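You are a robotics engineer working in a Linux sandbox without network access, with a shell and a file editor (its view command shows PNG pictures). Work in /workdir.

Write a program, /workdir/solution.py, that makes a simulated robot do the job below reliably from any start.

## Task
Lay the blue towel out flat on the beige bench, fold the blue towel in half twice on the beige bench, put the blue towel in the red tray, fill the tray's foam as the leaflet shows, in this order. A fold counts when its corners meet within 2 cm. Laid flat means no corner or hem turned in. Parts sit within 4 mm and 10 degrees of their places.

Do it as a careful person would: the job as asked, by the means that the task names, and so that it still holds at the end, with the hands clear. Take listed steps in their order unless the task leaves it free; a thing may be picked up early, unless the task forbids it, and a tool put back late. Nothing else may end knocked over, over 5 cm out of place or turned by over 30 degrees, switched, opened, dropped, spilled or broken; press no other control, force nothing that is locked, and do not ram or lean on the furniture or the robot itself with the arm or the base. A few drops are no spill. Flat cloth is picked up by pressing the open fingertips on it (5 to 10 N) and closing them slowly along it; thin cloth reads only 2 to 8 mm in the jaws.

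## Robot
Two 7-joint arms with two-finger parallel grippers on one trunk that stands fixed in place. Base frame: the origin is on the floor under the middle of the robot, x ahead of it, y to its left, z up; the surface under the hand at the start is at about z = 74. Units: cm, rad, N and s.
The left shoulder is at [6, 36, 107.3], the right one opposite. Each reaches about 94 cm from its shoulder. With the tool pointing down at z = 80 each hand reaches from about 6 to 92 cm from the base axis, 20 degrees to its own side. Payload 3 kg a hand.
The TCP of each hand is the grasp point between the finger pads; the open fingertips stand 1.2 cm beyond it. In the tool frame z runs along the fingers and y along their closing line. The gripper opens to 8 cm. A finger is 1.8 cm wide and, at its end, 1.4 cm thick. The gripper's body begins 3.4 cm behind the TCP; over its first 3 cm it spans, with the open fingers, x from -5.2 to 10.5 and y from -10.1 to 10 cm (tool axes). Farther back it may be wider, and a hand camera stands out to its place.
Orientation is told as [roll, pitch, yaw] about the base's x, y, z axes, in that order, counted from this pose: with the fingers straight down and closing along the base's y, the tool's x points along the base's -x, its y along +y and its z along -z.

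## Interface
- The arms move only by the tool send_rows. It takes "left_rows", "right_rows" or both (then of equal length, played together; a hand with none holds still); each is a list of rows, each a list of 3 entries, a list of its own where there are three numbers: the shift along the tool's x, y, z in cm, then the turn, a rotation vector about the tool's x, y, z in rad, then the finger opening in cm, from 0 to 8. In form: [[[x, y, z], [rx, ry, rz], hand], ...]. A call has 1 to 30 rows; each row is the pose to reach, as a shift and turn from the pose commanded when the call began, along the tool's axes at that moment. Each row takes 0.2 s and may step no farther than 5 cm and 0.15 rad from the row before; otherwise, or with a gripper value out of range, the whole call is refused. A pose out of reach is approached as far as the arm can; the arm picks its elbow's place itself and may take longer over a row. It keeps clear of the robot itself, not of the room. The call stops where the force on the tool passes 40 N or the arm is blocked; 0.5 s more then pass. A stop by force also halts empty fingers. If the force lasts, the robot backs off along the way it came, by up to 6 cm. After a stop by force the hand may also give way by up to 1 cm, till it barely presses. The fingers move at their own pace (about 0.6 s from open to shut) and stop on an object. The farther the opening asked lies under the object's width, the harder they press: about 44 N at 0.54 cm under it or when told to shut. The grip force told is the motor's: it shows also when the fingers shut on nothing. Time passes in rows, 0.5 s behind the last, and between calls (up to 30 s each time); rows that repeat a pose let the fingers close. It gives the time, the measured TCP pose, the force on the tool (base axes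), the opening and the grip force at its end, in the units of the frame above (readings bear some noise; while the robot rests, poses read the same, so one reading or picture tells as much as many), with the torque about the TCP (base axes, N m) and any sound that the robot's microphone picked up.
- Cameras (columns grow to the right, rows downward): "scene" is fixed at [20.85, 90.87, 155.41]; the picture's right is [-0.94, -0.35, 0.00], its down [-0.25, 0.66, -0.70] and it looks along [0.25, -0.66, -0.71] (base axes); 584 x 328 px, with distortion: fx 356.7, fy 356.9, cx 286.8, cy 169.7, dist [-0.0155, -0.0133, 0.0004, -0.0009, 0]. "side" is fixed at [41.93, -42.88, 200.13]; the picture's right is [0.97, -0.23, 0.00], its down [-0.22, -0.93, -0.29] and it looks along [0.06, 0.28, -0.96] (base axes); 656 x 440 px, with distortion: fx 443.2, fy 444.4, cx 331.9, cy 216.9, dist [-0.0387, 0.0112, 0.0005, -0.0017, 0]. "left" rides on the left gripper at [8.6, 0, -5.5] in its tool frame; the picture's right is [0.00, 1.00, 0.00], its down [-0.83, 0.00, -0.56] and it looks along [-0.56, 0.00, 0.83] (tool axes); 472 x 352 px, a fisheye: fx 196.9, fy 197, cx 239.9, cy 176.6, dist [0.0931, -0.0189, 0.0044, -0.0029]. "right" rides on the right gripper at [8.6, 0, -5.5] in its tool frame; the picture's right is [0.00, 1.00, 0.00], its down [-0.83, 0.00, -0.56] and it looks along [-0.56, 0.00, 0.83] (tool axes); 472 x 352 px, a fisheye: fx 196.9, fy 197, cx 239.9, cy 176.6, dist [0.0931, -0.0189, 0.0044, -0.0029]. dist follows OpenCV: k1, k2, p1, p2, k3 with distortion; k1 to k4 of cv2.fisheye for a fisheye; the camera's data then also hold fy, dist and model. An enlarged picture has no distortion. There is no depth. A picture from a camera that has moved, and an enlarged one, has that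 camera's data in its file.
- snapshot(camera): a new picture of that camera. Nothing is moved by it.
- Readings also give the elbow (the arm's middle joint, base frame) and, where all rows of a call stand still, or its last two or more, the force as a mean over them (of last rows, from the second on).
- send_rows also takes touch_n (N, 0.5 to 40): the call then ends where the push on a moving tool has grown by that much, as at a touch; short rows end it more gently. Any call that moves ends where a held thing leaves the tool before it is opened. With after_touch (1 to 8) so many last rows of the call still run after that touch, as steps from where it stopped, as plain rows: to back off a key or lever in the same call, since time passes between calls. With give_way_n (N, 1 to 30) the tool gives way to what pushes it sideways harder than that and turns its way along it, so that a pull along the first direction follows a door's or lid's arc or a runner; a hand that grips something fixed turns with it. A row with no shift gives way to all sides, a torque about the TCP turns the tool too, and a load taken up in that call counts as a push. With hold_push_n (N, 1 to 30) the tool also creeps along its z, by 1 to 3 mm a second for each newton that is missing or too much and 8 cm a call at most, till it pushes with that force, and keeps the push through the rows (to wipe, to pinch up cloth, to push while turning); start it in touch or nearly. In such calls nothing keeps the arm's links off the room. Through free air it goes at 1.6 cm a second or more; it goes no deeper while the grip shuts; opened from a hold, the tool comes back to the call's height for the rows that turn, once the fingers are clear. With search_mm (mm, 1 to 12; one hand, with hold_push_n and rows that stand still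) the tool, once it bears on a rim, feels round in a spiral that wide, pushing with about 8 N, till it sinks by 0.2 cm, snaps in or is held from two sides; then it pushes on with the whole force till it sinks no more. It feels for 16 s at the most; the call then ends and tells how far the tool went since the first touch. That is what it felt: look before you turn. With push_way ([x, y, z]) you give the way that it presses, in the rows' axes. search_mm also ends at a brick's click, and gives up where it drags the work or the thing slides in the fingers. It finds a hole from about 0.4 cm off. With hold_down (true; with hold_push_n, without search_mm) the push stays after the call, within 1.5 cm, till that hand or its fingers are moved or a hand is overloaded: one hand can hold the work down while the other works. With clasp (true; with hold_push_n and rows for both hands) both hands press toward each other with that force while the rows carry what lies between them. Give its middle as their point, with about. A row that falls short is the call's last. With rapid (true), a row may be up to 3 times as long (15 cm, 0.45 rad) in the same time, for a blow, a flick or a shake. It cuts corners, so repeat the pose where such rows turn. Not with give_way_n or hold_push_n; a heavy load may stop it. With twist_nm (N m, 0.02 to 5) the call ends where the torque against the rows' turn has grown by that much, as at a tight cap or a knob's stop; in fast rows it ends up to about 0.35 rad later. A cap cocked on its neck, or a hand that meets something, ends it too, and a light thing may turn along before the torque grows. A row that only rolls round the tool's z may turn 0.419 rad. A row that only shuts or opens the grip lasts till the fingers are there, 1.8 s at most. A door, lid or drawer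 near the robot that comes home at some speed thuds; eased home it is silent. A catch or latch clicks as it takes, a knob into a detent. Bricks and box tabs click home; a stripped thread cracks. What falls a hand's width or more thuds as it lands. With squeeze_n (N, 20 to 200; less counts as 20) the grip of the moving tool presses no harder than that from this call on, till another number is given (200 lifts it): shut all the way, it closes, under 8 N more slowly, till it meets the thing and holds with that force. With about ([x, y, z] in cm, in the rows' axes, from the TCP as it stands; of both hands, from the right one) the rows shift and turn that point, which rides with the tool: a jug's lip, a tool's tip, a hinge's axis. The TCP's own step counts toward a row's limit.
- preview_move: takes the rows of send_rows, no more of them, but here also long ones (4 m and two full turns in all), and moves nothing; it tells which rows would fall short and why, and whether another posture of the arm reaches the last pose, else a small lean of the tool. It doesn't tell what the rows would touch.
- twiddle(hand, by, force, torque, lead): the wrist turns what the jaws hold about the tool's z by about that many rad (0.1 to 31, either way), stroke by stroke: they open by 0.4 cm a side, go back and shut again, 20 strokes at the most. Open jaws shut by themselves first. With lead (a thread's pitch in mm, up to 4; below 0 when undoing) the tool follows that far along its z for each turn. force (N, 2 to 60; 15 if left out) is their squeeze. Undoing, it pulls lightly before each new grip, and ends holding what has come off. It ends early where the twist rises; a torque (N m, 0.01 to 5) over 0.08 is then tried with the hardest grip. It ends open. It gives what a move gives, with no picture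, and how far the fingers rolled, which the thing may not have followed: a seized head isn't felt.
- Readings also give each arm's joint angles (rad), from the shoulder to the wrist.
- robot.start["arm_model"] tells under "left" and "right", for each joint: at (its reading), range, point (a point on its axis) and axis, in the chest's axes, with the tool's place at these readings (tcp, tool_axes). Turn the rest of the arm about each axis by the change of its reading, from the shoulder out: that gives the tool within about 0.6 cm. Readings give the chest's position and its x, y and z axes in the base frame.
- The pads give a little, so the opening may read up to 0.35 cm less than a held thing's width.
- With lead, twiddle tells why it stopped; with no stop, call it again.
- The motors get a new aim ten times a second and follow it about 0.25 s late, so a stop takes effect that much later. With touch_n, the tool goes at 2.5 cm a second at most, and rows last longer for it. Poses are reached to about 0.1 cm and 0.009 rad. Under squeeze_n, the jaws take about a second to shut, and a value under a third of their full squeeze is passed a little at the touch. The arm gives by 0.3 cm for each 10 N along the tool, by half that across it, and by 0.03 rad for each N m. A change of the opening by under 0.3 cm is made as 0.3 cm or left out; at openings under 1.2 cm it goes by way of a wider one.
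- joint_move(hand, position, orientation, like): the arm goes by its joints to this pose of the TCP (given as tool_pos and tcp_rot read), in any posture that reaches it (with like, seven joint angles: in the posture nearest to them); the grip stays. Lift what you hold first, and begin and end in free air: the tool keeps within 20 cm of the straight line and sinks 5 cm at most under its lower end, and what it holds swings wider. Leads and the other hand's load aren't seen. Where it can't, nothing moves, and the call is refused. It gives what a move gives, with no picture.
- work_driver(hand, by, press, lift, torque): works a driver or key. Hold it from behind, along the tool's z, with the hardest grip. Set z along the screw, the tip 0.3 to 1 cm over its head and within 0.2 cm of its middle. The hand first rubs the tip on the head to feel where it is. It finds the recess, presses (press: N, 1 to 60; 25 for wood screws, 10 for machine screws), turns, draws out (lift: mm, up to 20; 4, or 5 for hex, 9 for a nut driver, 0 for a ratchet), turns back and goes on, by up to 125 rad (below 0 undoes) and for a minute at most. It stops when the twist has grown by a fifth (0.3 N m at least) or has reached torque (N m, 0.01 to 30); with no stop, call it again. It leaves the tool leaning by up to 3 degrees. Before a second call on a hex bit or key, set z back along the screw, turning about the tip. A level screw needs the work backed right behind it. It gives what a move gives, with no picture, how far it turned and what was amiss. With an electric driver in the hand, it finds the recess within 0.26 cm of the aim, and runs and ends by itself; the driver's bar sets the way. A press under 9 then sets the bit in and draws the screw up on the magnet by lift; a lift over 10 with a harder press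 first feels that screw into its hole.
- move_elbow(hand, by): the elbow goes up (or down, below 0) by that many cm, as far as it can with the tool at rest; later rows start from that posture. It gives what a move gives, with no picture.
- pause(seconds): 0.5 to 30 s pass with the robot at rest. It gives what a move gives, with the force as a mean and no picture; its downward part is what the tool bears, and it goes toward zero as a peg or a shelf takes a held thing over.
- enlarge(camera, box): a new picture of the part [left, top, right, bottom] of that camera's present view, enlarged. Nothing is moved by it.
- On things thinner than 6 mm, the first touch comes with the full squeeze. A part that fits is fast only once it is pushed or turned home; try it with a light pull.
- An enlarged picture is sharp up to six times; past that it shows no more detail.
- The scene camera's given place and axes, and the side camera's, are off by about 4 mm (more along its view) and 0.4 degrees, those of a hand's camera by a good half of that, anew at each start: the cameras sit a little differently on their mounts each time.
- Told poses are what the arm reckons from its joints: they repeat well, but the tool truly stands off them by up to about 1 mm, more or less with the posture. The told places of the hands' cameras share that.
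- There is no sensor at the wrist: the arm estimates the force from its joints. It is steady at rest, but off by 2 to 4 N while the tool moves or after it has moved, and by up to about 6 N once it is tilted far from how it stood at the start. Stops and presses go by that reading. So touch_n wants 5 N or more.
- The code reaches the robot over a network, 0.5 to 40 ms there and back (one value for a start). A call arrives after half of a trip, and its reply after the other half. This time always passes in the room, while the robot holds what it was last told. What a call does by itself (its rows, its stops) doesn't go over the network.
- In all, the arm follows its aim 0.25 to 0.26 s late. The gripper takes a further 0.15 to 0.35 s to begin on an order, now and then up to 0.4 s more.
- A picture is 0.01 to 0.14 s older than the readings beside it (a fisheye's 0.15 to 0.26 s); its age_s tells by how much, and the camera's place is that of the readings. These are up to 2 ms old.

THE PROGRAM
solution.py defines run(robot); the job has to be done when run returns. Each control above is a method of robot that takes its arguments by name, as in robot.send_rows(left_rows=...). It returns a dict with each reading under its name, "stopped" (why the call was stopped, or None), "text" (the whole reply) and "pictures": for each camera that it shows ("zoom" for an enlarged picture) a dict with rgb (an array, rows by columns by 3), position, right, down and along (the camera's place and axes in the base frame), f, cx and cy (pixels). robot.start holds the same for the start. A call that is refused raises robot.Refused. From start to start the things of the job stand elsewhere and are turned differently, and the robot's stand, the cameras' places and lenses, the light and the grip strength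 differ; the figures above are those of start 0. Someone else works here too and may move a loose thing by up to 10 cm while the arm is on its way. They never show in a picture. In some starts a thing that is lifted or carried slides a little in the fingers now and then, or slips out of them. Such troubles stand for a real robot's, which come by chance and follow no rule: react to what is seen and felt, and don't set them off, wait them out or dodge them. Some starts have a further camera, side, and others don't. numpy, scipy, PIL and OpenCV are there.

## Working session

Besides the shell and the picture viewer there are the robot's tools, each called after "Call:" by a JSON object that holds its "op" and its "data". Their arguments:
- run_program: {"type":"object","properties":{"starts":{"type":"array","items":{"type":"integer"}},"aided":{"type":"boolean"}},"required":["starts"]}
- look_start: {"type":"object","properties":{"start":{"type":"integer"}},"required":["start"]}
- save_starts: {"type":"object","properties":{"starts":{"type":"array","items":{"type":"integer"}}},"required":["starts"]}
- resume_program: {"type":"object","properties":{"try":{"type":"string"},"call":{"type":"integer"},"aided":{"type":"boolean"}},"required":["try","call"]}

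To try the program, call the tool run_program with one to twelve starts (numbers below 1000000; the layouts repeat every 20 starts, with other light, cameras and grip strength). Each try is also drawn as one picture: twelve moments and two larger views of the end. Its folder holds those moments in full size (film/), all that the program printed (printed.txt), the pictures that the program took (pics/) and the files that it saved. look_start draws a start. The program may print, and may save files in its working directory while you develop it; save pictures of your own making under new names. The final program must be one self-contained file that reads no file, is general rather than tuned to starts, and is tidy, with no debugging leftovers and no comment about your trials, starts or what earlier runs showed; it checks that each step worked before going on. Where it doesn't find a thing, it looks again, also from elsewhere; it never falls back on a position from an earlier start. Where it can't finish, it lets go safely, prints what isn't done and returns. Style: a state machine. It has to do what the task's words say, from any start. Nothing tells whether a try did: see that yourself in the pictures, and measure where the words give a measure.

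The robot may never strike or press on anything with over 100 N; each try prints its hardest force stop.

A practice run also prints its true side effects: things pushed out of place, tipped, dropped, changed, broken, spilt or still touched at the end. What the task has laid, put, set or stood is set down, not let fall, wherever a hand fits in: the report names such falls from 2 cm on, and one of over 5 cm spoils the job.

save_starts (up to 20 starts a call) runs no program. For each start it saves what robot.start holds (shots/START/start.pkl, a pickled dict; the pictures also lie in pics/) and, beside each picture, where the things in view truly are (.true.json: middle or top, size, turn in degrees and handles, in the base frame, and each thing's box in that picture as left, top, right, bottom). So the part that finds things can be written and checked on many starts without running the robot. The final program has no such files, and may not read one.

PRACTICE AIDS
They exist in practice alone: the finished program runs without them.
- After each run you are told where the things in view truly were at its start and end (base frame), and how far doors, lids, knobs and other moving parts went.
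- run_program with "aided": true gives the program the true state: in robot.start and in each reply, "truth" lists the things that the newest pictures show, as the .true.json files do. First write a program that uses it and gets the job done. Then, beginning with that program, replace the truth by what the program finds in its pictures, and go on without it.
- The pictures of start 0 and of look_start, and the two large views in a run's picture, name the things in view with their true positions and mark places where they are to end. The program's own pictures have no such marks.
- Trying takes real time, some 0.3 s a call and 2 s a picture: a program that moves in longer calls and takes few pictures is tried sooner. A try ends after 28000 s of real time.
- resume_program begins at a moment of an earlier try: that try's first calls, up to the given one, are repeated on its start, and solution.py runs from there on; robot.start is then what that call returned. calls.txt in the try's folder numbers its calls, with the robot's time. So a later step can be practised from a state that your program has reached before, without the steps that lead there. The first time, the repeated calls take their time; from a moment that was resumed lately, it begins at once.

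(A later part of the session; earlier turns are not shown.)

```bash
cd /workdir; cat src/4_towel.py
```

```text
# ---------------------------------------------------------------- the towel's outline

def evened(rim):
    """A rim smoothed, anticlockwise, in steps of 0.2 cm."""
    if cv2.contourArea(rim.astype(np.float32), True) < 0:
        rim = rim[::-1]
    rim = gaussian_filter1d(rim, 1.5, axis=0, mode="wrap")
    rim = np.vstack([rim, rim[:1]])
    run = np.r_[0, np.cumsum(norm(np.diff(rim, axis=0)))]
    return np.stack([np.interp(np.arange(0, run[-1], 0.2), run, rim[:, k]) for k in (0, 1)], 1)


def area(rim):
    return cv2.contourArea(rim.astype(np.float32))


def bends(rim, span):
    a, b = rim - np.roll(rim, span, 0), np.roll(rim, -span, 0) - rim
    return np.arctan2(a[:, 0] * b[:, 1] - a[:, 1] * b[:, 0], (a * b).sum(1))


def tips(rim):
    sharp = bends(rim, 5)
    return [i for i in range(len(rim)) if sharp[i] > 0.5 and sharp[i] == sharp.take(range(i - 6, i + 7), mode="wrap").max()]


def hems(rim):
    """Stretches of the rim that may be a whole hem, best first: (score, first index, last index)."""
    sharp, wide = bends(rim, 5), bends(rim, 12)
    found = []
    for i, j in product(tips(rim), repeat=2):
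        count = (j - i) % len(rim)
        if 110 < count < 190:
            between = sharp.take(range(i + 8, i + count - 7), mode="wrap")
            rough = (np.maximum(-between - 0.2, 0) + np.maximum(between - 0.6, 0)).sum()
            score = sum(min(wide[k], 1.5) + 0.5 * min(sharp[k], 1.3) for k in (i, j))
            found.append((score - 0.2 * abs(count * 0.2 - 32) - 0.2 * rough, i, j))
    return sorted(found, reverse=True)


def chord(rim, point, direction):
    """Where a line through a point leaves the rim, backward and forward, as distances along it."""
    along = (rim[np.abs((rim - point) @ perp(direction)) < 0.4] - point) @ direction
    need(len(along) > 1 and np.ptp(along) > 2, "the towel is not where its outline suggests")
    middle = (along.min() + along.max()) / 2
    return along[along < middle].mean(), along[along > middle].mean()


def corner_of(rim, u, v):
    """Where the two sides of a rim that face along u and along v meet."""
    a, b = rim @ u, rim @ v
    x, y = a[np.argmax(a + b)], b[np.argmax(a + b)]
    first, second = (a > x - 2) & (np.abs(b - y + 2.5) < 1.2), (b > y - 2) & (np.abs(a - x + 2.5) < 1.2)
    return u * (np.median(a[first]) if first.any() else x) + v * (np.median(b[second]) if second.any() else y)


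class Rectangle:
    """The rectangle along the sides of a rim; u points roughly ahead and v to the left."""

    def __init__(self, rim):
        self.rim = rim
        self.centre, _, angle = cv2.minAreaRect(rim.astype(np.float32))
        self.u = towards(wrap(np.radians(angle), np.pi / 2))
        for _ in range(2):
            sides = []
            for d in (self.u, perp(self.u), -self.u, -perp(self.u)):
                out, along = (rim - self.centre) @ d, (rim - self.centre) @ perp(d)
                side = (out > 0.3 * out.max()) & (np.abs(along) < 0.33 * np.ptp(along))
                sides.append(np.polyfit(along[side], out[side], 1) if side.sum() > 5 else (0, out.max()))
            slope, out = np.transpose(sides)
            self.centre = self.centre + self.u * (out[0] - out[2]) / 2 + perp(self.u) * (out[1] - out[3]) / 2
            self.u = towards(heading(self.u) - np.median(slope))
        self.v, self.size = perp(self.u), out[:2] + out[2:]

    def corner_gap(self):
        """How far the rim is from the rectangle's corners, at most."""
        corners = self.centre + grid([-0.5, 0.5], [-0.5, 0.5]).reshape(-1, 2) * self.size @ np.array([self.u, self.v])
        return norm(self.rim[:, None] - corners).min(0).max()


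def shades(view, blur):
    return np.log(cv2.GaussianBlur(view.rgb[..., 1:].sum(-1) + 20, (0, 0), blur))


def shortfall(view, rim, out, side):
    """How far inside a corner's outward side the top layer's hem shows as a dark line; 0 if that is little."""
    corner, shade = corner_of(rim, out, side), shades(view, 0.7)
    back, depths, slopes = np.arange(2, 9, 0.2), np.arange(1.0, 4, 0.05), np.arange(-0.2, 0.21, 0.02)
    hem = np.array([((rim - corner) @ out)[np.abs((rim - corner) @ side + b) < 0.4].max(initial=-2) for b in back])
    lines = corner + (hem - depths[:, None, None] - slopes[:, None] * (back - 2))[..., None] * out - back[:, None] * side
    inner, middle, outer = (view.sample(shade, np.insert(lines + out * shift, 2, view.z, -1)) for shift in (-0.3, 0, 0.3))
    dark = np.median(np.minimum(inner, outer) - middle, -1).max(1)
    return depths[dark.argmax()] if dark.max() > 0.028 and dark.argmax() > 1 else 0.0


def grooves(view, rim, margin):
    """The area of the dark lines that hems and pleats draw inside a rim, farther in than a margin."""
    inside = cv2.fillPoly(np.zeros(view.seen.shape, np.uint8), [((rim - view.origin) / view.res).astype(np.int32)], 1)
    deep = cv2.distanceTransform(inside, cv2.DIST_L2, 5) * view.res > margin
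    groove = cv2.morphologyEx(shades(view, 1.0), cv2.MORPH_BLACKHAT, cv2.getStructuringElement(cv2.MORPH_ELLIPSE, (7, 7)))
    return (deep & (groove > 0.05)).sum() * view.res ** 2


# least and most of the short and of the long side, widest gap at a corner, most groove
NEAT = (((32.0, 35.0), (32.0, 35.0), 1.1, np.inf), ((15.5, 17.5), (32.0, 34.8), 1.3, 1.0), ((15.5, 17.6), (15.5, 17.9), 1.4, 1.0))


def is_neat(view, rim, folds, slack=0.0):
    """Whether the towel lies flat, or folded so many times with its corners together."""
    box, (*sides, gap, groove) = Rectangle(rim), NEAT[folds]
    return (all(low < size < high for size, (low, high) in zip(sorted(box.size), sides)) and area(rim) > 0.96 * box.size.prod()
            and box.corner_gap() < gap + slack and grooves(view, rim, 1.8) < groove + 3 * slack)


# ---------------------------------------------------------------- handling the towel

ELBOW_OUT = (-0.7, 1.1, 1.4, 2.1, -1.1, 1.4, -0.3)
ELBOW_AHEAD = (-0.3, 0.9, 1.1, 2.6, -2.1, 1.0, 1.3)
ELBOW_IN = (1.0, 0.4, -0.3, 2.6, 0.9, -0.1, -1.1)
ELBOW_UP = (0.0, 0.1, 0.0, 2.1, 0.0, 0.9, 0.0)
ABREAST = {"left": -np.pi / 2, "right": np.pi / 2}
PRESS_Z = BENCH_Z + 1.1
SPLAY = 0.25
TILT = 0.33
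OVER, JUT = -3, 1.35
TRAIL = ((0, 91.2), (1, 88.2), (5, 85.7), (13.7, 78.5), (17.2, 76.6))


def pair(centre, z, span, splay=0.0, back=0.0, turn=0.0):
    """Waypoints for both hands abreast, leaning apart and back toward the robot; turn swings the pair round."""
    out = {h: towards(turn + SIGN[h] * np.pi / 2) for h in HANDS}
    return {h: way(centre + out[h] * span / 2, z, ABREAST[h] + turn, leaning(out[h], splay) + leaning(-AHEAD, back)) for h in HANDS}


def pinning(hand, pin, turn, tilt, gap, splay=SPLAY):
    """The waypoint, one of a pair abreast, at which the far finger's tip rests on a point; tilt lowers the near finger."""
    u = towards(turn)
    yaw, lean = ABREAST[hand] + turn, leaning(SIGN[hand] * perp(u), splay) + leaning(-u, tilt)
    place = pin - frame(yaw, lean) @ vec(0.9, SIGN[hand] * gap / 2, 1.2)
    return way(place, place[2], yaw, lean, gap)


def above(hand, waypoint, turn):
    """The way down to a waypoint, one of a pair abreast."""
    high = filled(way(waypoint[:2] + towards(turn) * 4 + SIGN[hand] * perp(towards(turn)) * 2, 88), waypoint)
    return [in_reach(hand, high, 0), in_reach(hand, filled(way(z=waypoint[2] + 3), waypoint), 0)]


class Scoop(NamedTuple):
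    """How a hand takes all layers at the towel's near end: its far finger pins them and the near one pushes them against that."""
    hand: str
    pin: np.ndarray     # where the far finger rests
    turn: float
    bite: float         # from the cloth's end to that finger
    tilt: float = 0.0   # the hand's lean, which takes the near finger below the bench's edge
    drop: float = 0.0   # or else how much lower that finger goes, on the bench
    ease: float = 0.0   # how far the hand rises while it shuts
    splay: float = SPLAY

    def pose(self, gap, up=0.0, grip=None):
        waypoint = pinning(self.hand, self.pin + vec(0, 0, up), self.turn, self.tilt + self.drop / (gap + 1.4), gap, self.splay)
        return filled(way(grip=grip), waypoint)

    def start(self):
        return self.pose(1.3 + self.bite)

    def closing(self):
        gaps = np.linspace(1.3 + self.bite, 1.3, 1 + int(2.2 * self.bite))
        steps = [self.pose(gap, grip=grip) for wider, gap in zip(gaps, gaps[1:]) for grip in (wider, gap)]
        return steps + [self.pose(0.5, up * self.ease, grip) for grip, up in ((1.3, 0.3), (0, 0.3), (0, 1), (0, 1))]


class Towel:
    """The two-handed work on the towel."""

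    def __init__(self, rig, bench):
        self.rig, self.bench = rig, bench
        self.centre = self.lane = self.scene = self.hint = self.apex = None

    def ready(self, like):
        """Puts the arms, well above the bench, in a posture."""
        rig, waiting = self.rig, set(HANDS)
        for hand in HANDS * 2:
            if hand in waiting:
                place = (self.bench.edge + 17, self.bench.home[1] + 25 + SIGN[hand] * 22)
                with suppress(rig.robot.Refused):
                    rig.attempt(**{hand: way(z=max(92, rig.aim[hand][2]), grip=8)})
                    rig.posture(hand, way(place, 104, ABREAST[hand] * (like is ELBOW_OUT), (0, 0)), like)
                    waiting.remove(hand)
        need(not waiting, "an arm cannot get into its posture")

    def aside(self):
        """The waypoint at which the left hand is out of the right one's way."""
        return way((max(46, self.bench.edge + 10), self.lane + 38), 108, -0.9, (0, 0), 8)

    def stand_back(self):
        """Takes both hands up off the towel, and the left one aside."""
        rig, paths = self.rig, {}
        for hand, pose in rig.aim.items():
            y = SIGN[hand] * max(SIGN[hand] * pose[1], SIGN[hand] * self.centre[1] + 14)
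            up = way((np.clip(pose[0], 44, self.bench.edge + 20), y), max(94, pose[2]), pose[3], (0, 0), pose[6])
            paths[hand] = [way(z=max(pose[2], min(pose[2] + 4, 83))), in_reach(hand, up, 27)]
        paths["left"].append(self.aside())
        rig.move(**paths)

    def view(self, half=21, height=116):
        """The towel's rim as seen from above."""
        rig, bench = self.rig, self.bench
        self.stand_back()
        for _ in range(3):
            rig.move(hold=1, right=rig.overhead("right", (min(self.centre[0] - 2, bench.edge + 22), self.centre[1]), height))
            view = rig.look("right", self.centre, half, BENCH_Z + 0.2)
            rims = view.patches(is_towel(*view.tint(bench.paper["right"])), 30)
            if rims:
                middle = (rims[0].min(0) + rims[0].max(0)) / 2
                whole = np.abs(rims[0] - self.centre).max() < half + 0.5
                self.centre = middle
                if whole:
                    self.scene = view
                    return evened(rims[0])
            half, height = half + 6, min(height + 8, 126)
        raise Setback("the towel is not in sight")

    def reachable(self, *pairs):
        return {h: [in_reach(h, filled(p[h], self.rig.aim[h]), 27) for p in pairs] for h in HANDS}

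    def sweep(self, *pairs, **arguments):
        """Moves both hands, with the towel, through pairs of waypoints."""
        self.rig.move(**self.reachable(*pairs), **arguments)

    # ----- taking hold

    def stances(self, hand, xy, yaw, opening):
        """Ways to set open fingertips on a point, square to a yaw and clear of the things around: (cost, waypoint)."""
        obstacles, found = self.bench.obstacles(), []
        for quarter, lean in product((-1, 0, 1, 2), (0, -0.25, 0.25, 0.5)):
            turn = ABREAST[hand] + wrap(yaw + quarter * np.pi / 2 - ABREAST[hand])
            pose = way(xy, PRESS_Z + 0.7 * abs(lean), turn, leaning(towards(turn), lean), opening)
            on_bench = xy[0] - self.bench.edge > max(2, 0.8 + abs(np.sin(turn)) * (opening / 2 + 0.7))
            if on_bench and room(pose, obstacles) > 0.5 and 25 < norm(stretch_of(hand, pose)) < 71.3:
                found.append((abs(turn - ABREAST[hand]) + 2 * abs(lean) + lean + 0.8 * abs(quarter), pose))
        return found

    def approach(self, grasps):
        """Paths that bring the hands from well above to just over their grasps, the right one ahead of the left."""
        paths = {}
        for hand, grasp in grasps.items():
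            start, top = self.rig.aim[hand], 103 if hand == "left" and grasp[0] > self.bench.leaflet[0] - 12 else 90
            high, low = (in_reach(hand, filled(way(z=min(z, start[2])), grasp), 27) for z in (top, 84))
            paths[hand] = [high if hand == "right" else 0.7 * start + 0.3 * high, high, low, filled(way(z=grasp[2] + 2), grasp)]
        return paths

    def press(self, grasps):
        """Brings the fingertips down on the towel."""
        rig = self.rig
        rig.move(**{h: filled(way(z=g[2] + 0.9), g) for h, g in grasps.items()})
        rig.rub(step=0.25, hold=1, **grasps)
        print('  press', [(round(rig.pos[h][2] - g[2], 2), round(rig.force[h][2])) for h, g in grasps.items()], end='') #DEV

    def pinch(self, grasps, inward=1.5, least=0.12):
        """Gathers a ridge of cloth between the fingers and lifts it a little; a hand that misses tries again, farther in and harder."""
        rig, middle = self.rig, np.mean([g[:2] for g in grasps.values()], 0)
        for thinnest in (least, least, 0.12):
            self.press(grasps)
            closing = {h: [filled(way(grip=gap), g) for gap in (*np.linspace(g[6], 1.4, 5)[1:], 0, 0, 0)] for h, g in grasps.items()}
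            rig.rub(options={"squeeze_n": 200}, **closing)
            missed = self.lift({h: unit(middle - g[:2]) * 0.4 for h, g in grasps.items()}, thinnest)
            if not missed:
                return
            grasps = {h: grasps[h] + vec(*unit(self.centre - grasps[h][:2]) * inward, -0.1, 0, 0, 0, 0) for h in missed}
            rig.fingers(**{h: [g[6]] * 2 for h, g in grasps.items()})
        raise Setback("a hand missed the towel")

    def lift(self, shifts, least=0.12):
        """Raises shut hands a little, each with a level shift; gives those that hold too little."""
        rig = self.rig
        if max(rig.width[h] for h in shifts) > 0.5:
            rig.fingers(**dict.fromkeys(shifts, 0))
        rig.rub(step=1.0, **{h: way(rig.aim[h][:2] + shift, BENCH_Z + 4.5, grip=0) for h, shift in shifts.items()})
        print(' lifted', [rig.width[h] for h in shifts]) #DEV
        return [h for h in shifts if rig.width[h] < least]

    def tauten(self, poses, spans):
        """Draws the hands apart, through the waypoints that poses gives for each span, till the towel pulls; gives the span before."""
        rig, pulls = self.rig, []
        for span in spans:
            self.sweep(poses(span), hold=1)
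            pulls.append((rig.force["right"] - rig.force["left"]) @ unit(rig.pos["left"] - rig.pos["right"]))
            if pulls[-1] - pulls[0] > 5:
                break
        print('  span %.1f' % span, np.round(pulls).astype(int)) #DEV
< truncated lines 292-348 >
...         if min(room(goal, obstacles), room(grasps[hand], obstacles)) > 1:
                    break
        self.rig.move(**self.approach(grasps))
        self.press(grasps)
        self.rig.rub(step=0.8, hold=1, **goals)
        print(' drawn', [self.rig.force[h] for h in HANDS], aside) #DEV
        self.centre = vec(self.bench.edge + 19, self.lane)

    def shake_out(self, rim):
        """Hangs the towel by the sharpest corner that a hand can get at and trails it out on the bench."""
        rig, sharp, edge = self.rig, bends(rim, 10), self.bench.edge
        options = []
        for k, hand in product(tips(rim), HANDS):
            inward = unit(rim[(k + 10) % len(rim)] + rim[k - 10] - 2 * rim[k])
            point = rim[k] + 2.6 * inward
            options += [(0.3 * cost - sharp[k] + 0.04 * norm(point - self.hint), hand, grasp)
                        for cost, grasp in self.stances(hand, point, heading(inward), 3.6)]
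        for _, hand, grasp in sorted(options, key=lambda option: option[0])[:12]:
            if rig.feasible(**self.approach({hand: grasp})):
                break
        else:
            raise Setback("no corner of the towel can be got at")
        print('  tip', hand, np.round(grasp[:6] - [edge, self.lane, 74, 0, 0, 0], 1)) #DEV
        if hand == "left":
            self.bench.withdraw("right")
        rig.move(**{hand: [*self.approach({hand: grasp})[hand][:-1], way(z=grasp[2] + 3)]})
        rig.attempt(step=0.25, options={"touch_n": 6}, **{hand: grasp})
        grasp[2] = max(grasp[2], rig.pos[hand][2] - 0.3)
        self.pinch({hand: grasp})
        far, near = (vec(edge + x, self.lane + y) for x, y in ((min(30, 72 - edge), 15), (8, -15)))
        path = ((rig.aim[hand], 96), (far, 122), (far, 118), (0.9 * far + 0.1 * near, 110), (near, 78))
        rig.move(step=3, **{hand: [in_reach(hand, way(xy, z, ABREAST[hand], (0, 0), 0), 27) for xy, z in path]})
        rig.fingers(**{hand: [2, 4, 5, 5]})
        self.centre = (far + near) / 2

    def put_down(self):
        """Lays whatever the hands hold of the towel on the bench."""
        rig = self.rig
        hands = [h for h in HANDS if rig.aim[h][6] == 0]
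        if any(rig.width[h] > 0.12 and rig.pos[h][2] > 81 for h in hands):
            middle = np.mean([rig.aim[h][:3] for h in hands], 0)
            near = 6 + middle[0] - min(rig.aim[h][0] for h in hands)
            ahead = max(near, min(8 + 0.6 * (middle[2] - 78), 24))
            shifts = (vec(self.bench.edge + x, self.lane, z) - middle for x, z in ((ahead, middle[2]), (near, 78.5)))
            poses = [{h: filled(way(rig.aim[h][:2] + shift[:2], rig.aim[h][2] + shift[2]), rig.aim[h]) for h in hands} for shift in shifts]
            rig.attempt(step=3, **{h: [in_reach(h, p[h], 27) for p in poses] for h in hands})
            self.centre = vec(self.bench.edge + 16, self.lane)

    # ----- folding

    def strip_place(self):
        """The middle and heading for the doubled towel, so that one corner juts over the bench's edge and the hands have room at both ends."""
        bench = self.bench
        side, obstacles, options = bench.berth()[1] + 14.5, bench.obstacles(), []
        for y, turn in product(side + np.arange(10, 30), np.arange(-0.55, -0.2, 0.05)):
            u, v = towards(turn), perp(towards(turn))
            end = vec(bench.edge - JUT + turn, y) + v * TOWEL_SIDE / 4
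            grips = {h: pinning(h, vec(*(end + u * 2.5 + SIGN[h] * v * 7.6), BENCH_Z), turn, TILT * (h == "right"), 2) for h in HANDS}
            margins = (*((norm(stretch_of(h, grips[h])) - 24) / 2 for h in HANDS), y + TOWEL_SIDE * u[1] - side - 1,
                       room(pair(end + u * 31, 77, 13.4, SPLAY, turn=turn)["left"], obstacles))
            options.append((min(*margins, 2) - abs(turn + 0.35) - 0.01 * y, end + u * TOWEL_SIDE / 2, turn, margins))
        print('  place', np.round(max(options, key=lambda option: option[0])[3], 1)) #DEV
        return max(options, key=lambda option: option[0])[1:3]

    def fold_once(self, rim):
        """Lifts the flat towel by the ends of its midline, swings it round and lays it down doubled, moving to the left."""
        bench, box = self.bench, Rectangle(rim)
        bench.edge = find_edge(self.scene, bench.paper["right"], bench.edge + 1.5, 3, self.lane + np.arange(-18, 18))
        right, left = chord(rim, box.centre, box.v)
        middle, span, turn = box.centre + box.v * (left + right) / 2, left - right - 2.8, heading(box.u)
        goal, slant = self.strip_place()
        grasps = {h: filled(p, way(grip=4.4)) for h, p in pair(middle, PRESS_Z, span, turn=turn).items()}
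        self.rig.move(**self.approach(grasps))
        self.pinch(grasps, 0, 0.19)
        self.sweep(pair(middle, 86, span - 1, turn=turn), pair(middle, 93, span - 1.2), step=2.5)
        span = self.tauten(lambda s: pair(middle, 93, s), span + vec(-0.8, -0.2, 0.4, 1.0))
        forward = perp(towards(slant))
        start = goal - forward * 11
        for turn in slant + np.pi / 2 * vec(1, -1) * (1 if goal[1] < -2 else -1):
            swing = [pair(middle + (start - middle) * k, 93, span - 0.3, turn=turn * k) for k in np.linspace(0, 1, 7)[1:]]
            laying = [pair(start + forward * run, z, span, turn=turn) for run, z in TRAIL]
            overswing = pair(start, 93, span, turn=1.1 * turn)
            if self.rig.feasible(**self.reachable(*swing[1::2], overswing, *laying[::2], pair(goal + forward * 9, 77, span, turn=turn))):
                break
            print('not', turn, self.rig.preview[:300]) #DEV
        self.sweep(*swing, turn=0.1, hold=3)
        self.sweep(*laying, step=2)
        self.lay_down(forward, 0.0)
        self.centre = goal

    def lay_down(self, forward, thickness, opening=4.0, hands=HANDS):
        """Lowers the held cloth and opens the leading fingers; the hands move and open by turns, as grippers lag."""
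        rig = self.rig
        rig.rub(step=0.3, **{h: way(z=PRESS_Z + 0.55 + thickness + 0.7 * norm(rig.aim[h][4:6])) for h in hands})
        if V.get('pics') and thickness: rig.robot.enlarge(camera='right', box=[110, 100, 370, 270]); rig.robot.tw('down') #DEV
        paths = {h: [] for h in hands}
        for hand, gap in product(hands, np.linspace(1.3, opening, 4)):
            paths[hand] += [way(grip=gap), in_reach(hand, filled(way(rig.aim[hand][:2] + forward * gap / 2, grip=gap), rig.aim[hand]), 0)]
        rig.rub(hold=1, **paths)

    def scoop(self, how, weights):
        """Scoops with the right hand while the left one, at the first of some waypoints that suits, keeps the top layer from creeping."""
        rig, start = self.rig, how.start()
        for weight in (in_reach("left", waypoint) for waypoint in weights):
            paths = {"left": above("left", weight, how.turn), "right": above("right", start, how.turn)}
            if rig.feasible(left=[*paths["left"], weight + vec(0, -0.7, 0, 0, 0, 0, 0)], right=[*paths["right"], how.pose(0.5)]):
                break
            print('   no', weight, rig.preview[:200].replace('\n', ' ')) #DEV
        rig.move(**paths)
        self.press({"left": weight, "right": start})
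        rig.rub(options={"squeeze_n": 200}, left=weight, right=how.closing())
        rig.rub(left=way(z=weight[2] + 4))

    def poise(self, how, onward):
        """Brings the right arm near a scoop, in a posture from which it can go on through some waypoints."""
        rig, path = self.rig, above("right", how.start(), how.turn)
        for like in (ELBOW_AHEAD, ELBOW_IN, ELBOW_AHEAD):
            for ahead in (0, 5, 10, 15):
                with suppress(rig.robot.Refused):
                    rig.posture("right", filled(way(path[0][:2] + AHEAD * ahead, 88 + ahead / 2), path[0]), like)
                    break
            if rig.feasible(right=[*path, how.start(), how.pose(0.5), *onward]):
                return
            print('   not', like[0], ahead, rig.joints['right'], rig.preview[:150].replace('\n', ' ')) #DEV

    def take_end(self, box, onward, misses):
        """Takes the doubled towel's jutting end by both corners; gives each hand's bite and the span between them."""
        rig, turn, end = self.rig, heading(box.u), box.centre - box.u * (box.size[0] / 2 - 3)
        sides = dict(zip(HANDS[::-1], chord(box.rim, end, box.v)))
        bite = np.clip((self.bench.edge - box.rim[:, 0].min() + 1.0) / box.u[0], 2.5, 4.0)
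        bites = {"left": 2.4 + 0.2 * misses, "right": bite + (0, 0.4, -0.3, 0.7)[misses]}

        def pin(hand, inset):
            hem = chord(box.rim, end + box.v * (sides[hand] - SIGN[hand] * 2.3), box.u)[0]
            return vec(*(end + box.u * (hem + bites[hand]) + box.v * (sides[hand] - SIGN[hand] * inset)), BENCH_Z)

        left = Scoop("left", pin("left", 1.4), turn, bites["left"], drop=0.27, ease=0.45)
        right = Scoop("right", pin("right", 0.8), turn, bites["right"], tilt=TILT, ease=0.55)
        self.poise(right, onward)
        points = [end + box.u * (box.size[0] - back) + box.v * (sides["right"] + aside) for back in (6, 9, 12) for aside in np.arange(7, 14, 1.5)]
        self.scoop(right, [pinning("left", vec(*point, BENCH_Z - 0.08), turn, 0, 2) for point in points])
        rig.rub(left=filled(way(z=rig.aim["left"][2]), left.start()))
        self.press({"left": left.start()})
        rig.rub(options={"squeeze_n": 200}, left=left.closing(), right=rig.aim["right"])
        print(' shut', [rig.width[h] for h in HANDS], end='') #DEV
        shut = rig.width["right"]
        need(not self.lift(dict.fromkeys(HANDS, box.u * 2.8)), "a hand missed the towel's end")
        need(shut + rig.width["right"] > 0.56 or misses > 2, "the right hand holds only one layer")
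        if V.get('pics'): rig.robot.enlarge(camera='right', box=[110, 100, 370, 270]); rig.robot.tw('lifted') #DEV
        return bites, sides["left"] - sides["right"] - 3.6

    def far_corner(self, box, expected):
        """Where the right hand, on its way there, sees the doubled towel's far right corner."""
        view = self.rig.look("right", expected + box.v * 2, 7, BENCH_Z + 0.25, 0.07)
        around = box_distance((view.xy - expected) @ np.array([box.u, box.v]).T - (0, 2), (5, 5)) < 0
        rims = view.patches(is_towel(*view.tint(self.bench.paper["right"])) & around, 12)
        corner = corner_of(rims[0], box.u, -box.v) if rims else expected
        print('  corner', corner - expected) #DEV
        return corner if norm(corner - expected) < 3 else expected

    def fold_twice(self, rim, misses):
        """Carries the jutting end of the doubled towel over onto its far end."""
        box = Rectangle(rim)
        turn, corner, bites, span = heading(box.u), corner_of(rim, box.u, -box.v), dict.fromkeys(HANDS, 3), 13
        print('  jut %.2f' % (self.bench.edge - rim[:, 0].min()), 'edge %.2f' % (self.bench.edge - self.rig.robot.edge)) #DEV

        def arc(*points):
            end = corner + box.v * (span / 2 + 1.25)
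            return ({h: pair(end - box.u * (short + bites[h]), z, span, SPLAY, turn=turn)[h] for h in HANDS} for short, z in points)

        bites, span = self.take_end(box, self.reachable(*arc((14, 88), (-0.5, 77), (-2.5, 76), (-2.5, 81), (3, 92)))["right"], misses)
        print('   bites', bites) #DEV
        self.sweep(*arc((20, 84.2), (14.2, 88.2), (10, 87.1), (6, 84)), step=1.5, hold=2)
        corner = self.far_corner(box, corner)
        if V.get('pics'): self.rig.robot.tw('arc'); print('   seen', corner - self.rig.robot.o[:2]) #DEV
        self.centre, self.apex = box.centre + box.u * 8.3, box.centre + box.v * 8.3
        self.sweep(*arc((1.0, 79.2), (-0.5, 77.4)), step=1.5)
        self.lay_down(box.u, 0.45)

    def stroke(self, corner, out, side, short, floor):
        """One finger pins the lower hems by a corner while the other, closing, draws the top layer out to them."""
        pin, yaw = corner - out * min(1.0, short - 0.3) - side * 2.2, 0.75 + wrap(heading(perp(out)) - 0.75, np.pi)
        gaps = np.linspace(2.8 + short, 2.5, 2 + int(short / 0.7))
        poses = [way(pin - out * gap / 2, PRESS_Z + 0.3 + floor, yaw, leaning(out, 0.2 / (gap + 1.4)), gap) for gap in gaps]
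        self.rig.move(**self.approach({"right": poses[0]}))
        self.press({"right": poses[0]})
        self.rig.rub(hold=1, right=[filled(way(grip=grip), pose) for wider, pose in zip(gaps, poses[1:]) for grip in (wider, pose[6])])

    # ----- stowing

    def towing(self, tail, goal, out):
        """Waypoints that swing the folded towel, which trails from the hand, round and along a diagonal of the compartment."""
        start, end = self.rig.aim["right"], goal - out * 9.8
        entry = end + towards(heading(out) + 0.12) * min(26, norm(end - start[:2]))
        wide = np.clip(norm(entry - start[:2]) / 28, 0, 1)
        handles = start[:2], start[:2] + towards(heading(-tail) + 0.6) * 18 * wide, entry + out * 16 * wide, entry
        t = np.linspace(0, 1, 16)[1:, None]
        curve = sum(k * t ** i * (1 - t) ** (3 - i) * handle for i, (k, handle) in enumerate(zip((1, 3, 3, 1), handles)))
        trailing, yaw, path = start[:2] + tail * 12, start[3], []
        for xy in (*curve, *np.linspace(entry, end, 14)[1:]):
            trailing = xy + unit(trailing - xy) * 12
            yaw += wrap(heading(trailing - xy) - yaw) / 1.5
            z = np.interp((xy - goal)[1], (end[1] - goal[1], -3.5, 16, 26), (78.2, 82, 82, 78.5))
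            path.append(in_reach("right", way(xy, z, max(yaw, bearing("right", xy) - 1.9), (0, 0), 0)))
        return path

    def stow(self, rim):
        """Pinches the folded towel's closed corner, where all layers join, and tows it into the tray's compartment."""
        rig, box, tray = self.rig, Rectangle(rim), self.bench.tray
        u, v = max(product((box.u, -box.u), (box.v, -box.v)), key=lambda sides: sum(sides) @ (self.apex - box.centre))
        tail, goal, out = -unit(u + v), posed(COMPARTMENT, tray)[:2], towards(tray[3] + 0.75 * np.pi)
        point = corner_of(rim, u, v) + tail * 1.9
        grasp = in_reach("right", way(point, PRESS_Z, max(0.6 + wrap(heading(tail) - 0.6), bearing("right", point) - 1.9), (0, 0), 6.6))
        with suppress(rig.robot.Refused):
            facing = bearing("right", point)
            rig.posture("right", filled(way(z=96), grasp), (facing, 0.3, 0, 1.9, 0, 1.0, facing - grasp[3]))
            print('   tow posture', rig.joints['right']) #DEV
        rig.move(**self.approach({"right": grasp}))
        self.pinch({"right": grasp}, 0.6)
        if V.get('pics'): rig.robot.enlarge(camera='right', box=[110, 100, 370, 270]); rig.robot.tw('lifted') #DEV
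        try:
            rig.move(step=2, right=self.towing(tail, goal, out))
        finally:
            self.apex = rig.pos["right"][:2]
        if V.get('pics'): rig.robot.snapshot(camera='scene'); rig.robot.tw('towed') #DEV
        self.centre = goal
        rig.rub(step=0.4, right=way(z=PRESS_Z + 1.1 + 0.7 * norm(rig.aim["right"][4:6])))
        rig.fingers(right=[1.5, 2.5, 3, 3])
```

```bash
cd /workdir; cat src/0_base.py src/1_see.py
```

```text
"""Spreads and folds the blue towel, stows it in the red tray and fills the tray's foam."""
import re
from collections import Counter
from contextlib import suppress
from dataclasses import dataclass
from itertools import product
from typing import Callable, NamedTuple

import cv2
import numpy as np
from scipy.ndimage import gaussian_filter1d, map_coordinates
from scipy.optimize import least_squares, minimize
from scipy.spatial.transform import Rotation

HANDS = ("left", "right")
SIGN = {"left": 1.0, "right": -1.0}
SHOULDER = {"left": np.array([6.0, 36.0, 107.3]), "right": np.array([6.0, -36.0, 107.3])}
DOWN = np.diag([-1.0, 1.0, -1.0])
BENCH_Z, POCKET_Z, FOAM_Z = 74.0, 74.5, 76.26
TOWEL_SIDE = 33.3
V = dict() #DEV


class Setback(Exception):
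    """A step did not come off; the state machine decides how to go on."""


def need(condition, complaint):
    if not condition:
        raise Setback(complaint)


# ---------------------------------------------------------------- geometry

def vec(*values):
    return np.array(values, float)


AHEAD, LEFT = vec(1, 0), vec(0, 1)


def norm(v):
    return np.linalg.norm(v, axis=-1)


def unit(v):
    return np.asarray(v, float) / (norm(v)[..., None] + 1e-12)


def perp(v):
    return vec(-v[1], v[0])


def heading(v):
    return float(np.arctan2(v[1], v[0]))


def towards(angle):
    return vec(np.cos(angle), np.sin(angle))


def wrap(angle, period=2 * np.pi):
    return (angle + period / 2) % period - period / 2


def bearing(hand, xy):
    return heading(np.asarray(xy)[:2] - SHOULDER[hand][:2])


def grid(*ranges):
    return np.stack(np.meshgrid(*ranges, indexing="ij"), -1)


def posed(points, pose):
    """Points of a thing that stands at pose [x, y, z, yaw]."""
    c, s = towards(pose[3])
    return np.asarray(points) @ np.array([[c, s, 0], [-s, c, 0], [0, 0, 1]]) + pose[:3]


def box_distance(offsets, half):
    """Signed distance from a box about the origin."""
    out = np.abs(offsets) - half
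    return norm(np.maximum(out, 0)) + np.minimum(out.max(-1), 0)


def frame(yaw, lean=(0.0, 0.0)):
    """Tool axes: fingers down, turned by yaw, then leant by a level rotation vector."""
    turn = Rotation.from_rotvec([lean[0], lean[1], 0]) * Rotation.from_rotvec([0, 0, yaw])
    return turn.as_matrix() @ DOWN


def leaning(side, angle):
    """The lean that takes the gripper's body toward a side."""
    return perp(unit(side)) * angle


def way(xy=None, z=None, yaw=None, lean=None, grip=None):
    """A waypoint [x, y, z, yaw, lean x, lean y, opening]; what is left out stays as it is."""
    blank = (np.nan, np.nan)
    parts = (*(blank if xy is None else xy[:2]), z, yaw, *(blank if lean is None else lean), grip)
    return np.array([np.nan if v is None else v for v in parts], float)


def filled(waypoint, before):
    return np.where(np.isnan(waypoint), before, waypoint)


def turned(*profile):
    """Points on a body of revolution, from (height, radius) pairs."""
    return np.array([[*(r * towards(a)), z] for z, r in profile for a in np.arange(32) * np.pi / 16])


def boxed(*profile):
    """Points round a block, from (height, half length, half width)."""
    steps = np.linspace(-1, 1, 5 + int(1.5 * profile[0][1]))
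    rim = [(i, j) for i in steps for j in steps if 1 in (abs(i), abs(j))]
    return np.array([[i * a, j * b, z] for z, a, b in profile for i, j in rim])


COMPASS = np.array([towards(a) for a in np.arange(24) * np.pi / 12]).T


# ---------------------------------------------------------------- the things of the job

@dataclass(eq=False)
class Part:
    name: str
    colour: Callable        # which tints belong to its coloured portion
    marker: np.ndarray      # points on that portion
    body: np.ndarray        # points on all of it
    waist: float            # the height up to which its sides are straight
    pocket: tuple           # its place in the tray: x, y, yaw
    hole: tuple             # the pocket's radius, or its half length and half width
    period: float = 0.0     # the turn after which it looks the same; 0 if it is round

    def width(self, twist=0.0):
        return 2 * (self.body[:, :2] @ perp(towards(twist))).max()

    @property
    def height(self):
        return self.body[:, 2].max()

    @property
    def fallen(self):
        """Its points when it lies on its side with its top ahead."""
        return self.body[:, [2, 0, 1]] + vec(0, 0, self.width() / 2)


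OIL = Part("oil bottle", lambda u, v, w: (u > 0.6) & (v > -0.15), turned((5.95, 0.74), (7.07, 0.74), (8.6, 0.1)),
           turned((0, 1.58), (2.5, 1.58), (5, 1.58), (7.1, 0.74), (8, 0.3), (8.6, 0.1)), 5.0, (-13.5, -7.5, 0), (1.67,))
TIN = Part("grease tin", lambda u, v, w: (u < -0.62) & (v < 0.05), turned((2.8, 2.4), (3.6, 2.4)),
           turned((0, 2.35), (2.5, 2.4), (3.6, 2.4)), 3.6, (-13.0, 7.0, 0), (2.45,))
BITS = Part("bit case", lambda u, v, w: (u > 0.3) & (v < -0.25), boxed((2.42, 2.6, 1.0), (4.05, 2.6, 1.0), (4.2, 2.45, 0.85)),
            boxed((0, 2.65, 1.08), (2.5, 2.65, 1.08), (4.2, 2.65, 1.08)), 4.1, (-7.5, 0.53, np.pi / 2), (2.76, 1.19), np.pi)
LOCK = Part("threadlock bottle", lambda u, v, w: (u < -0.3) & (v > 0.42), turned((3.95, 1.15), (4.03, 1.15)),
            turned((0, 1.15), (2, 1.15), (4.3, 1.15), (4.9, 0.7), (6, 0.62), (7.1, 0.15)), 4.0, (-14.0, -0.37, 0), (1.22,))
COUPLING = Part("air coupling", lambda u, v, w: w < 0.72, turned((4.2, 0.6)),
                turned((0, 0.8), (2.1, 0.8), (2.3, 1.03), (4.2, 1.03)), 4.1, (-7.5, -7.5, 0), (0.93,))
PLUGS = Part("earplug case", lambda u, v, w: (u > 0) & (u < 0.5) & (v > 0.3), boxed((2.82, 1.19, 1.19), (3.85, 1.19, 1.19), (4, 1.04, 1.04)),
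             boxed((0, 1.28, 1.28), (2.5, 1.28, 1.28), (4, 1.28, 1.28)), 3.9, (-7.2, 8.0, 0), (1.39, 1.39), np.pi / 2)
LEAFLET_ORDER = (OIL, TIN, BITS, LOCK, COUPLING, PLUGS)
TRAY = boxed((0, 17.1, 11.2), (3, 17.1, 11.2))
COMPARTMENT = vec(6.5, 0, 0.4)
LEAFLET = np.array([[10.2 * up, along, 28.7 * up] for up in np.linspace(0, 1, 20) for along in np.linspace(0, 42, 22)])


def pocket_of(part, tray):
    return vec(*posed([*part.pocket[:2], POCKET_Z - BENCH_Z], tray), tray[3] + part.pocket[2])
# ---------------------------------------------------------------- seeing

def project(cam, points):
    """Pixels of base-frame points in a picture."""
    d = np.asarray(points, float) - cam["position"]
    x, y, z = d @ cam["right"], d @ cam["down"], d @ cam["along"]
    if cam.get("model") == "fisheye":
        r = np.hypot(x, y) + 1e-9
        t = np.arctan2(r, z)
        scale = t * np.polyval([*cam["dist"][3::-1], 1], t * t) / r
    else:
        scale = 1 / np.maximum(z, 1e-3)
    return np.stack([cam["f"] * x * scale + cam["cx"], cam.get("fy", cam["f"]) * y * scale + cam["cy"]], -1)


class TopView:
    """A picture redrawn as a map of a level plane: columns run along x, rows along y."""

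    def __init__(self, cam, centre, half, z=BENCH_Z, res=0.1):
        half = np.broadcast_to(half, 2)
        self.eye, self.origin, self.z, self.res = vec(*cam["position"]), vec(*centre[:2]) - half, z, res
        self.xy = np.stack(np.meshgrid(*(o + np.arange(0, 2 * h, res) for o, h in zip(self.origin, half))), -1)
        uv = project(cam, np.dstack([self.xy, np.full(self.xy.shape[:2], z)])).astype(np.float32)
        self.seen = ((uv > 0) & (uv < np.array(cam["rgb"].shape[1::-1]) - 1)).all(-1)
        smooth = cv2.GaussianBlur(cam["rgb"].astype(np.float32), (0, 0), 0.8)
        self.rgb = cv2.remap(smooth, uv[..., 0], uv[..., 1], cv2.INTER_LINEAR)

    def place(self, pixels):
        return self.origin + np.asarray(pixels, float) * self.res

    def cast(self, points):
        """Where points in space show on the map."""
        d = np.asarray(points, float) - self.eye
        return self.eye[:2] + d[..., :2] * (self.z - self.eye[2]) / np.minimum(d[..., 2:], -1.0)

    def sample(self, image, points):
        pixels = (self.cast(points) - self.origin) / self.res
        return map_coordinates(image, [pixels[..., 1], pixels[..., 0]], order=1, mode="nearest")

    def silhouette(self, points, margin=0.0):
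        pixels = np.clip((self.cast(points) - self.origin) / self.res, -9999, 9999).astype(np.int32)
        mask, hull = np.zeros(self.seen.shape, np.uint8), cv2.convexHull(pixels)
        cv2.fillConvexPoly(mask, hull, 1)
        cv2.polylines(mask, [hull], True, 1, 1 + int(2 * margin / self.res))
        return mask > 0

    def tint(self, paper):
        """Redness and blueness beside the bench's own colour, and brightness beside the pixel's surroundings."""
        c = self.rgb / paper + 0.08
        around = cv2.morphologyEx(c.max(-1), cv2.MORPH_CLOSE, np.ones((int(1.7 / self.res) | 1,) * 2))
        return np.log(c[..., 0] / c[..., 1]), np.log(c[..., 2] / c[..., 1]), c.max(-1) / around

    def patches(self, mask, least, speck=0.0, gap=0.0):
        """The rims of a mask's patches of at least that area, largest first."""
        mask = (mask & self.seen).astype(np.uint8)
        for operation, size in ((cv2.MORPH_OPEN, speck), (cv2.MORPH_CLOSE, gap)):
            kernel = cv2.getStructuringElement(cv2.MORPH_ELLIPSE, (int(size / self.res) | 1,) * 2)
            mask = cv2.morphologyEx(mask, operation, kernel)
        rims = sorted(cv2.findContours(mask, cv2.RETR_LIST, cv2.CHAIN_APPROX_NONE)[0], key=cv2.contourArea)
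        return [self.place(rim[:, 0]) for rim in rims[::-1] if cv2.contourArea(rim) * self.res ** 2 > least]

    def match(self, rim, shape, z, yaws):
        """The pose at height z in which a shape best fills a rim, and the mean misfit."""
        reach = (rim @ COMPASS).max(0) + self.res / 2
        level = z + shape[:, 2].mean()
        scale = (self.eye[2] - level) / (self.eye[2] - self.z)
        guess = self.eye[:2] + (rim.mean(0) - self.eye[:2]) * scale

        def misfit(p):
            return ((self.cast(posed(shape, vec(p[0], p[1], z, p[2]))) @ COMPASS).max(0) - reach) * scale

        yaw = min(yaws, key=lambda a: misfit([*guess, a]).std())
        fit = least_squares(lambda p: np.r_[misfit(p), 0.02 * (p[2] - yaw)], [*guess, yaw],
                            loss="soft_l1", f_scale=0.05, max_nfev=30)
        return vec(fit.x[0], fit.x[1], z, fit.x[2]), np.abs(fit.fun).mean()


def bench_colour(view):
    palest = view.rgb.min(-1)
    low, high = np.percentile(palest[view.seen], [60, 80])
    return np.median(view.rgb[view.seen & (palest >= low) & (palest <= high)], 0)


def is_towel(u, v, w):
    return (u < -0.25) & (v > 0.22)


def is_tray(u, v, w):
    return (u > 0.45) & (v > -0.3)


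def is_brass(u, v, w):
    """Brass, or the glare on it."""
    return (u > -0.14) & (u < 0.3) & (v < 0.155) & ((v < -0.11) | (v > 0.045) | (u < -0.055)) & (w > 0.7)


def is_white(u, v, w):
    return np.hypot(u, v - 0.07) < 0.17


# a ring that tells a part from a speck on the bench or a shadow on the towel
PROOFS = {COUPLING: (turned((4.2, 0.85)), is_brass), LOCK: (turned((5.4, 0.45)), is_white)}


# the colour of a fallen part and the stretches of its length that have it
PAINT = {part: (part.colour, [(part.marker[:, 2].min(), part.height)]) for part in (OIL, BITS, PLUGS)}
PAINT[LOCK] = LOCK.colour, [(0, 2.1), (4.05, 4.9)]
PAINT[COUPLING] = lambda u, v, w: (u > 0.04) & (u < 0.35) & (v < -0.15), [(0, 4.2)]


def rises(view, shade, lines, across):
    """How much a shade rises across each of the lines."""
    rise = view.sample(shade, lines + across) - view.sample(shade, lines - across)
    return 0.7 * np.median(rise, -1) + 0.3 * rise.mean(-1)


def find_edge(view, paper, farthest, depth, ys):
    """The x of the bench's front edge."""
    shade, xs = np.clip((view.rgb / paper).max(-1), 0.5, 1.0), farthest - np.arange(0, depth, 0.05)
    return xs[rises(view, shade, grid(xs, ys, [BENCH_Z])[:, :, 0], vec(0.2, 0, 0)).argmax()]


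def find_bench(view, paper, tray):
    """The bench's front edge, its left end and the pose of the leaflet's lower right corner."""
    edge = find_edge(view, paper, tray[0] - 16, 15, tray[1] + np.arange(45, 75))
    shade, ys = np.clip((view.rgb / paper).max(-1), 0.57, 1.0), tray[1] + np.arange(60, 105, 0.1)
    lines = grid(edge + np.arange(2, 22), ys, [BENCH_Z])[:, :, 0].swapaxes(0, 1)
    end = ys[rises(view, shade, lines, vec(0, -0.4, 0)).argmax()]
    v = view.tint(paper)[1]
    shade = np.clip(v, 0, 0.07) * (v < 0.2)
    feet = grid(edge + np.arange(20, 44, 0.2), [end - 25], [BENCH_Z], np.arange(-0.25, 0.25, 0.01)).reshape(-1, 4)
    line = np.outer(np.arange(-15, 10, 0.5), [0, 1, 0])
    foot = feet[rises(view, shade, np.array([posed(line, f) for f in feet]), vec(0.35, 0, 0)).argmax()]
    margin = posed(grid([0.6], np.arange(0, -36, -0.2), [0])[0, :, 0], foot)
    corner = margin[np.cumsum(view.sample(shade, margin) - 0.035).argmax()]
    return edge, end, vec(corner[0] - 0.6, corner[1], BENCH_Z, foot[3])


def find_parts(view, paper, hidden, floors):
    """Poses of the upright parts that a view shows; floors gives the height to look for each at."""
    tint, found, hidden = view.tint(paper), {}, hidden.copy()
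    for part in sorted(floors, key=lambda p: (p is COUPLING, p is not OIL)):
        yaws = np.arange(0, part.period, 0.26) if part.period else [0.0]
        rims = view.patches(part.colour(*tint) & ~hidden, 0.6, speck=0.25, gap=0.1 if part is COUPLING else 0.4)
        fits = [view.match(rim, part.marker, floors[part], yaws) for rim in rims if np.ptp(rim, axis=0).max() < 12]
        if part in PROOFS:
            ring, colour = PROOFS[part]
            shows = (colour(*tint) | ((view.rgb / paper).min(-1) > 1.2)).astype(np.float32)
            fits = [fit for fit in fits if view.sample(shows, posed(ring, fit[0])).mean() > 0.55]
        pose, misfit = min(fits, key=lambda fit: fit[1], default=(None, np.inf))
        if misfit < 0.1 + 0.004 * (view.eye[2] - BENCH_Z):
            found[part] = pose
            hidden |= view.silhouette(posed(part.body, pose), 0.3)
        globals().get('DBG', lambda *a: 0)(part, pose, misfit)
    return found


def fallen_pattern(part):
    """Points on a fallen part's painted stretches, on the rest of its upper side, and just round it."""
    heights, radius = np.unique(part.body[:, 2]), part.width() / 2
    along, across = grid(np.arange(0.15, part.height, 0.2), np.linspace(-0.85, 0.85, 5)).reshape(-1, 2).T
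    half = np.interp(along, heights, [part.body[part.body[:, 2] == z, 0].max() for z in heights])
    top = np.c_[along, across * half, radius + (radius + 0 * half if part.period else half * np.sqrt(1 - across ** 2))]
    painted = np.any([(low < along) & (along < high) for low, high in PAINT[part][1]], 0)
    ends, sides = (along < 0.2) | (along == along.max()), np.abs(across) > 0.8
    ring = np.r_[top[ends] + np.outer(np.sign(along[ends] - 1), [0.4, 0, 0]), top[sides] * [1, 1 / 0.85, 1] + np.outer(across[sides], [0, 0.25, 0])]
    return top[painted], top[~painted], ring


def find_fallen(view, paper, hidden, part):
    """The pose of the foot of a part that lies on its side, and how well it fits the view (1 at best)."""
    tint, (paint, rest, ring) = view.tint(paper), fallen_pattern(part)
    coloured = PAINT[part][0](*tint) & ~hidden
    plain = np.clip((np.abs(tint[1] + 0.02) - 0.035) / 0.04, 0, 1) * ~coloured
    colour, other = (cv2.GaussianBlur(shade.astype(np.float32), (0, 0), 0.12 / view.res) for shade in (coloured, plain))

    def misfit(p):
        def mean(shade, points):
            return view.sample(shade, posed(points, vec(p[0], p[1], BENCH_Z, p[2]))).mean()

        return mean(colour, ring) - mean(colour, paint) * (0.6 + 0.4 * mean(other, rest) - mean(colour, rest) if len(rest) else 1)

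    guesses = []
    for rim in view.patches(coloured, 1.5, speck=0.25)[:3]:
        middle = view.eye[:2] + (rim.mean(0) - view.eye[:2]) * (view.eye[2] - BENCH_Z - part.width()) / (view.eye[2] - view.z)
        guesses += [vec(*(middle - towards(yaw) * np.mean(PAINT[part][1][0])), yaw) for yaw in np.arange(24) * np.pi / 12]
    fits = [minimize(misfit, p, method="Nelder-Mead", options={"initial_simplex": p + np.diag([0, 0.3, 0.3, 0.1])[:, 1:], "maxfev": 90})
            for p in sorted(guesses, key=misfit)[:6]]
    best = min(fits, key=lambda fit: fit.fun, default=None)
    return (vec(best.x[0], best.x[1], BENCH_Z, wrap(best.x[2])), -best.fun) if best else (None, 0.0)


def pocket_distance(part, xy, tray):
    """Signed distance of level points from a pocket's wall."""
    pocket = pocket_of(part, tray)
    along = towards(pocket[3])
    offsets = (xy - pocket[:2]) @ np.array([along, perp(along)]).T
    return box_distance(offsets, part.hole) if part.period else norm(offsets) - part.hole[0]


def pocket_rays(view, tray, parts):
    """For each empty pocket in view, the sight lines that graze what shows of its yellow floor."""
    yellow = view.rgb[..., :2].min(-1) - view.rgb[..., 2]
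    rays = {}
    for part in parts:
        near = (pocket_distance(part, view.xy, tray) < 0.8) & view.seen
        floor = yellow[near & (yellow > 12)]
        if floor.size * view.res ** 2 > 0.4:
            for rim in view.patches(near & (yellow > 0.45 * np.median(floor)), 0.3)[:1]:
                rays[part] = np.c_[rim, np.full(len(rim), view.z)][::2] - view.eye
    return rays


def pocket_misfit(eye, rays, tray):
    """How far such sight lines miss their pocket's rim or the foot of its wall."""
    return np.concatenate([np.maximum(*(pocket_distance(part, (eye + r * (z - eye[2]) / r[:, 2:])[:, :2], tray)
                                        for z in (FOAM_Z, POCKET_Z))) for part, r in rays.items()])
```

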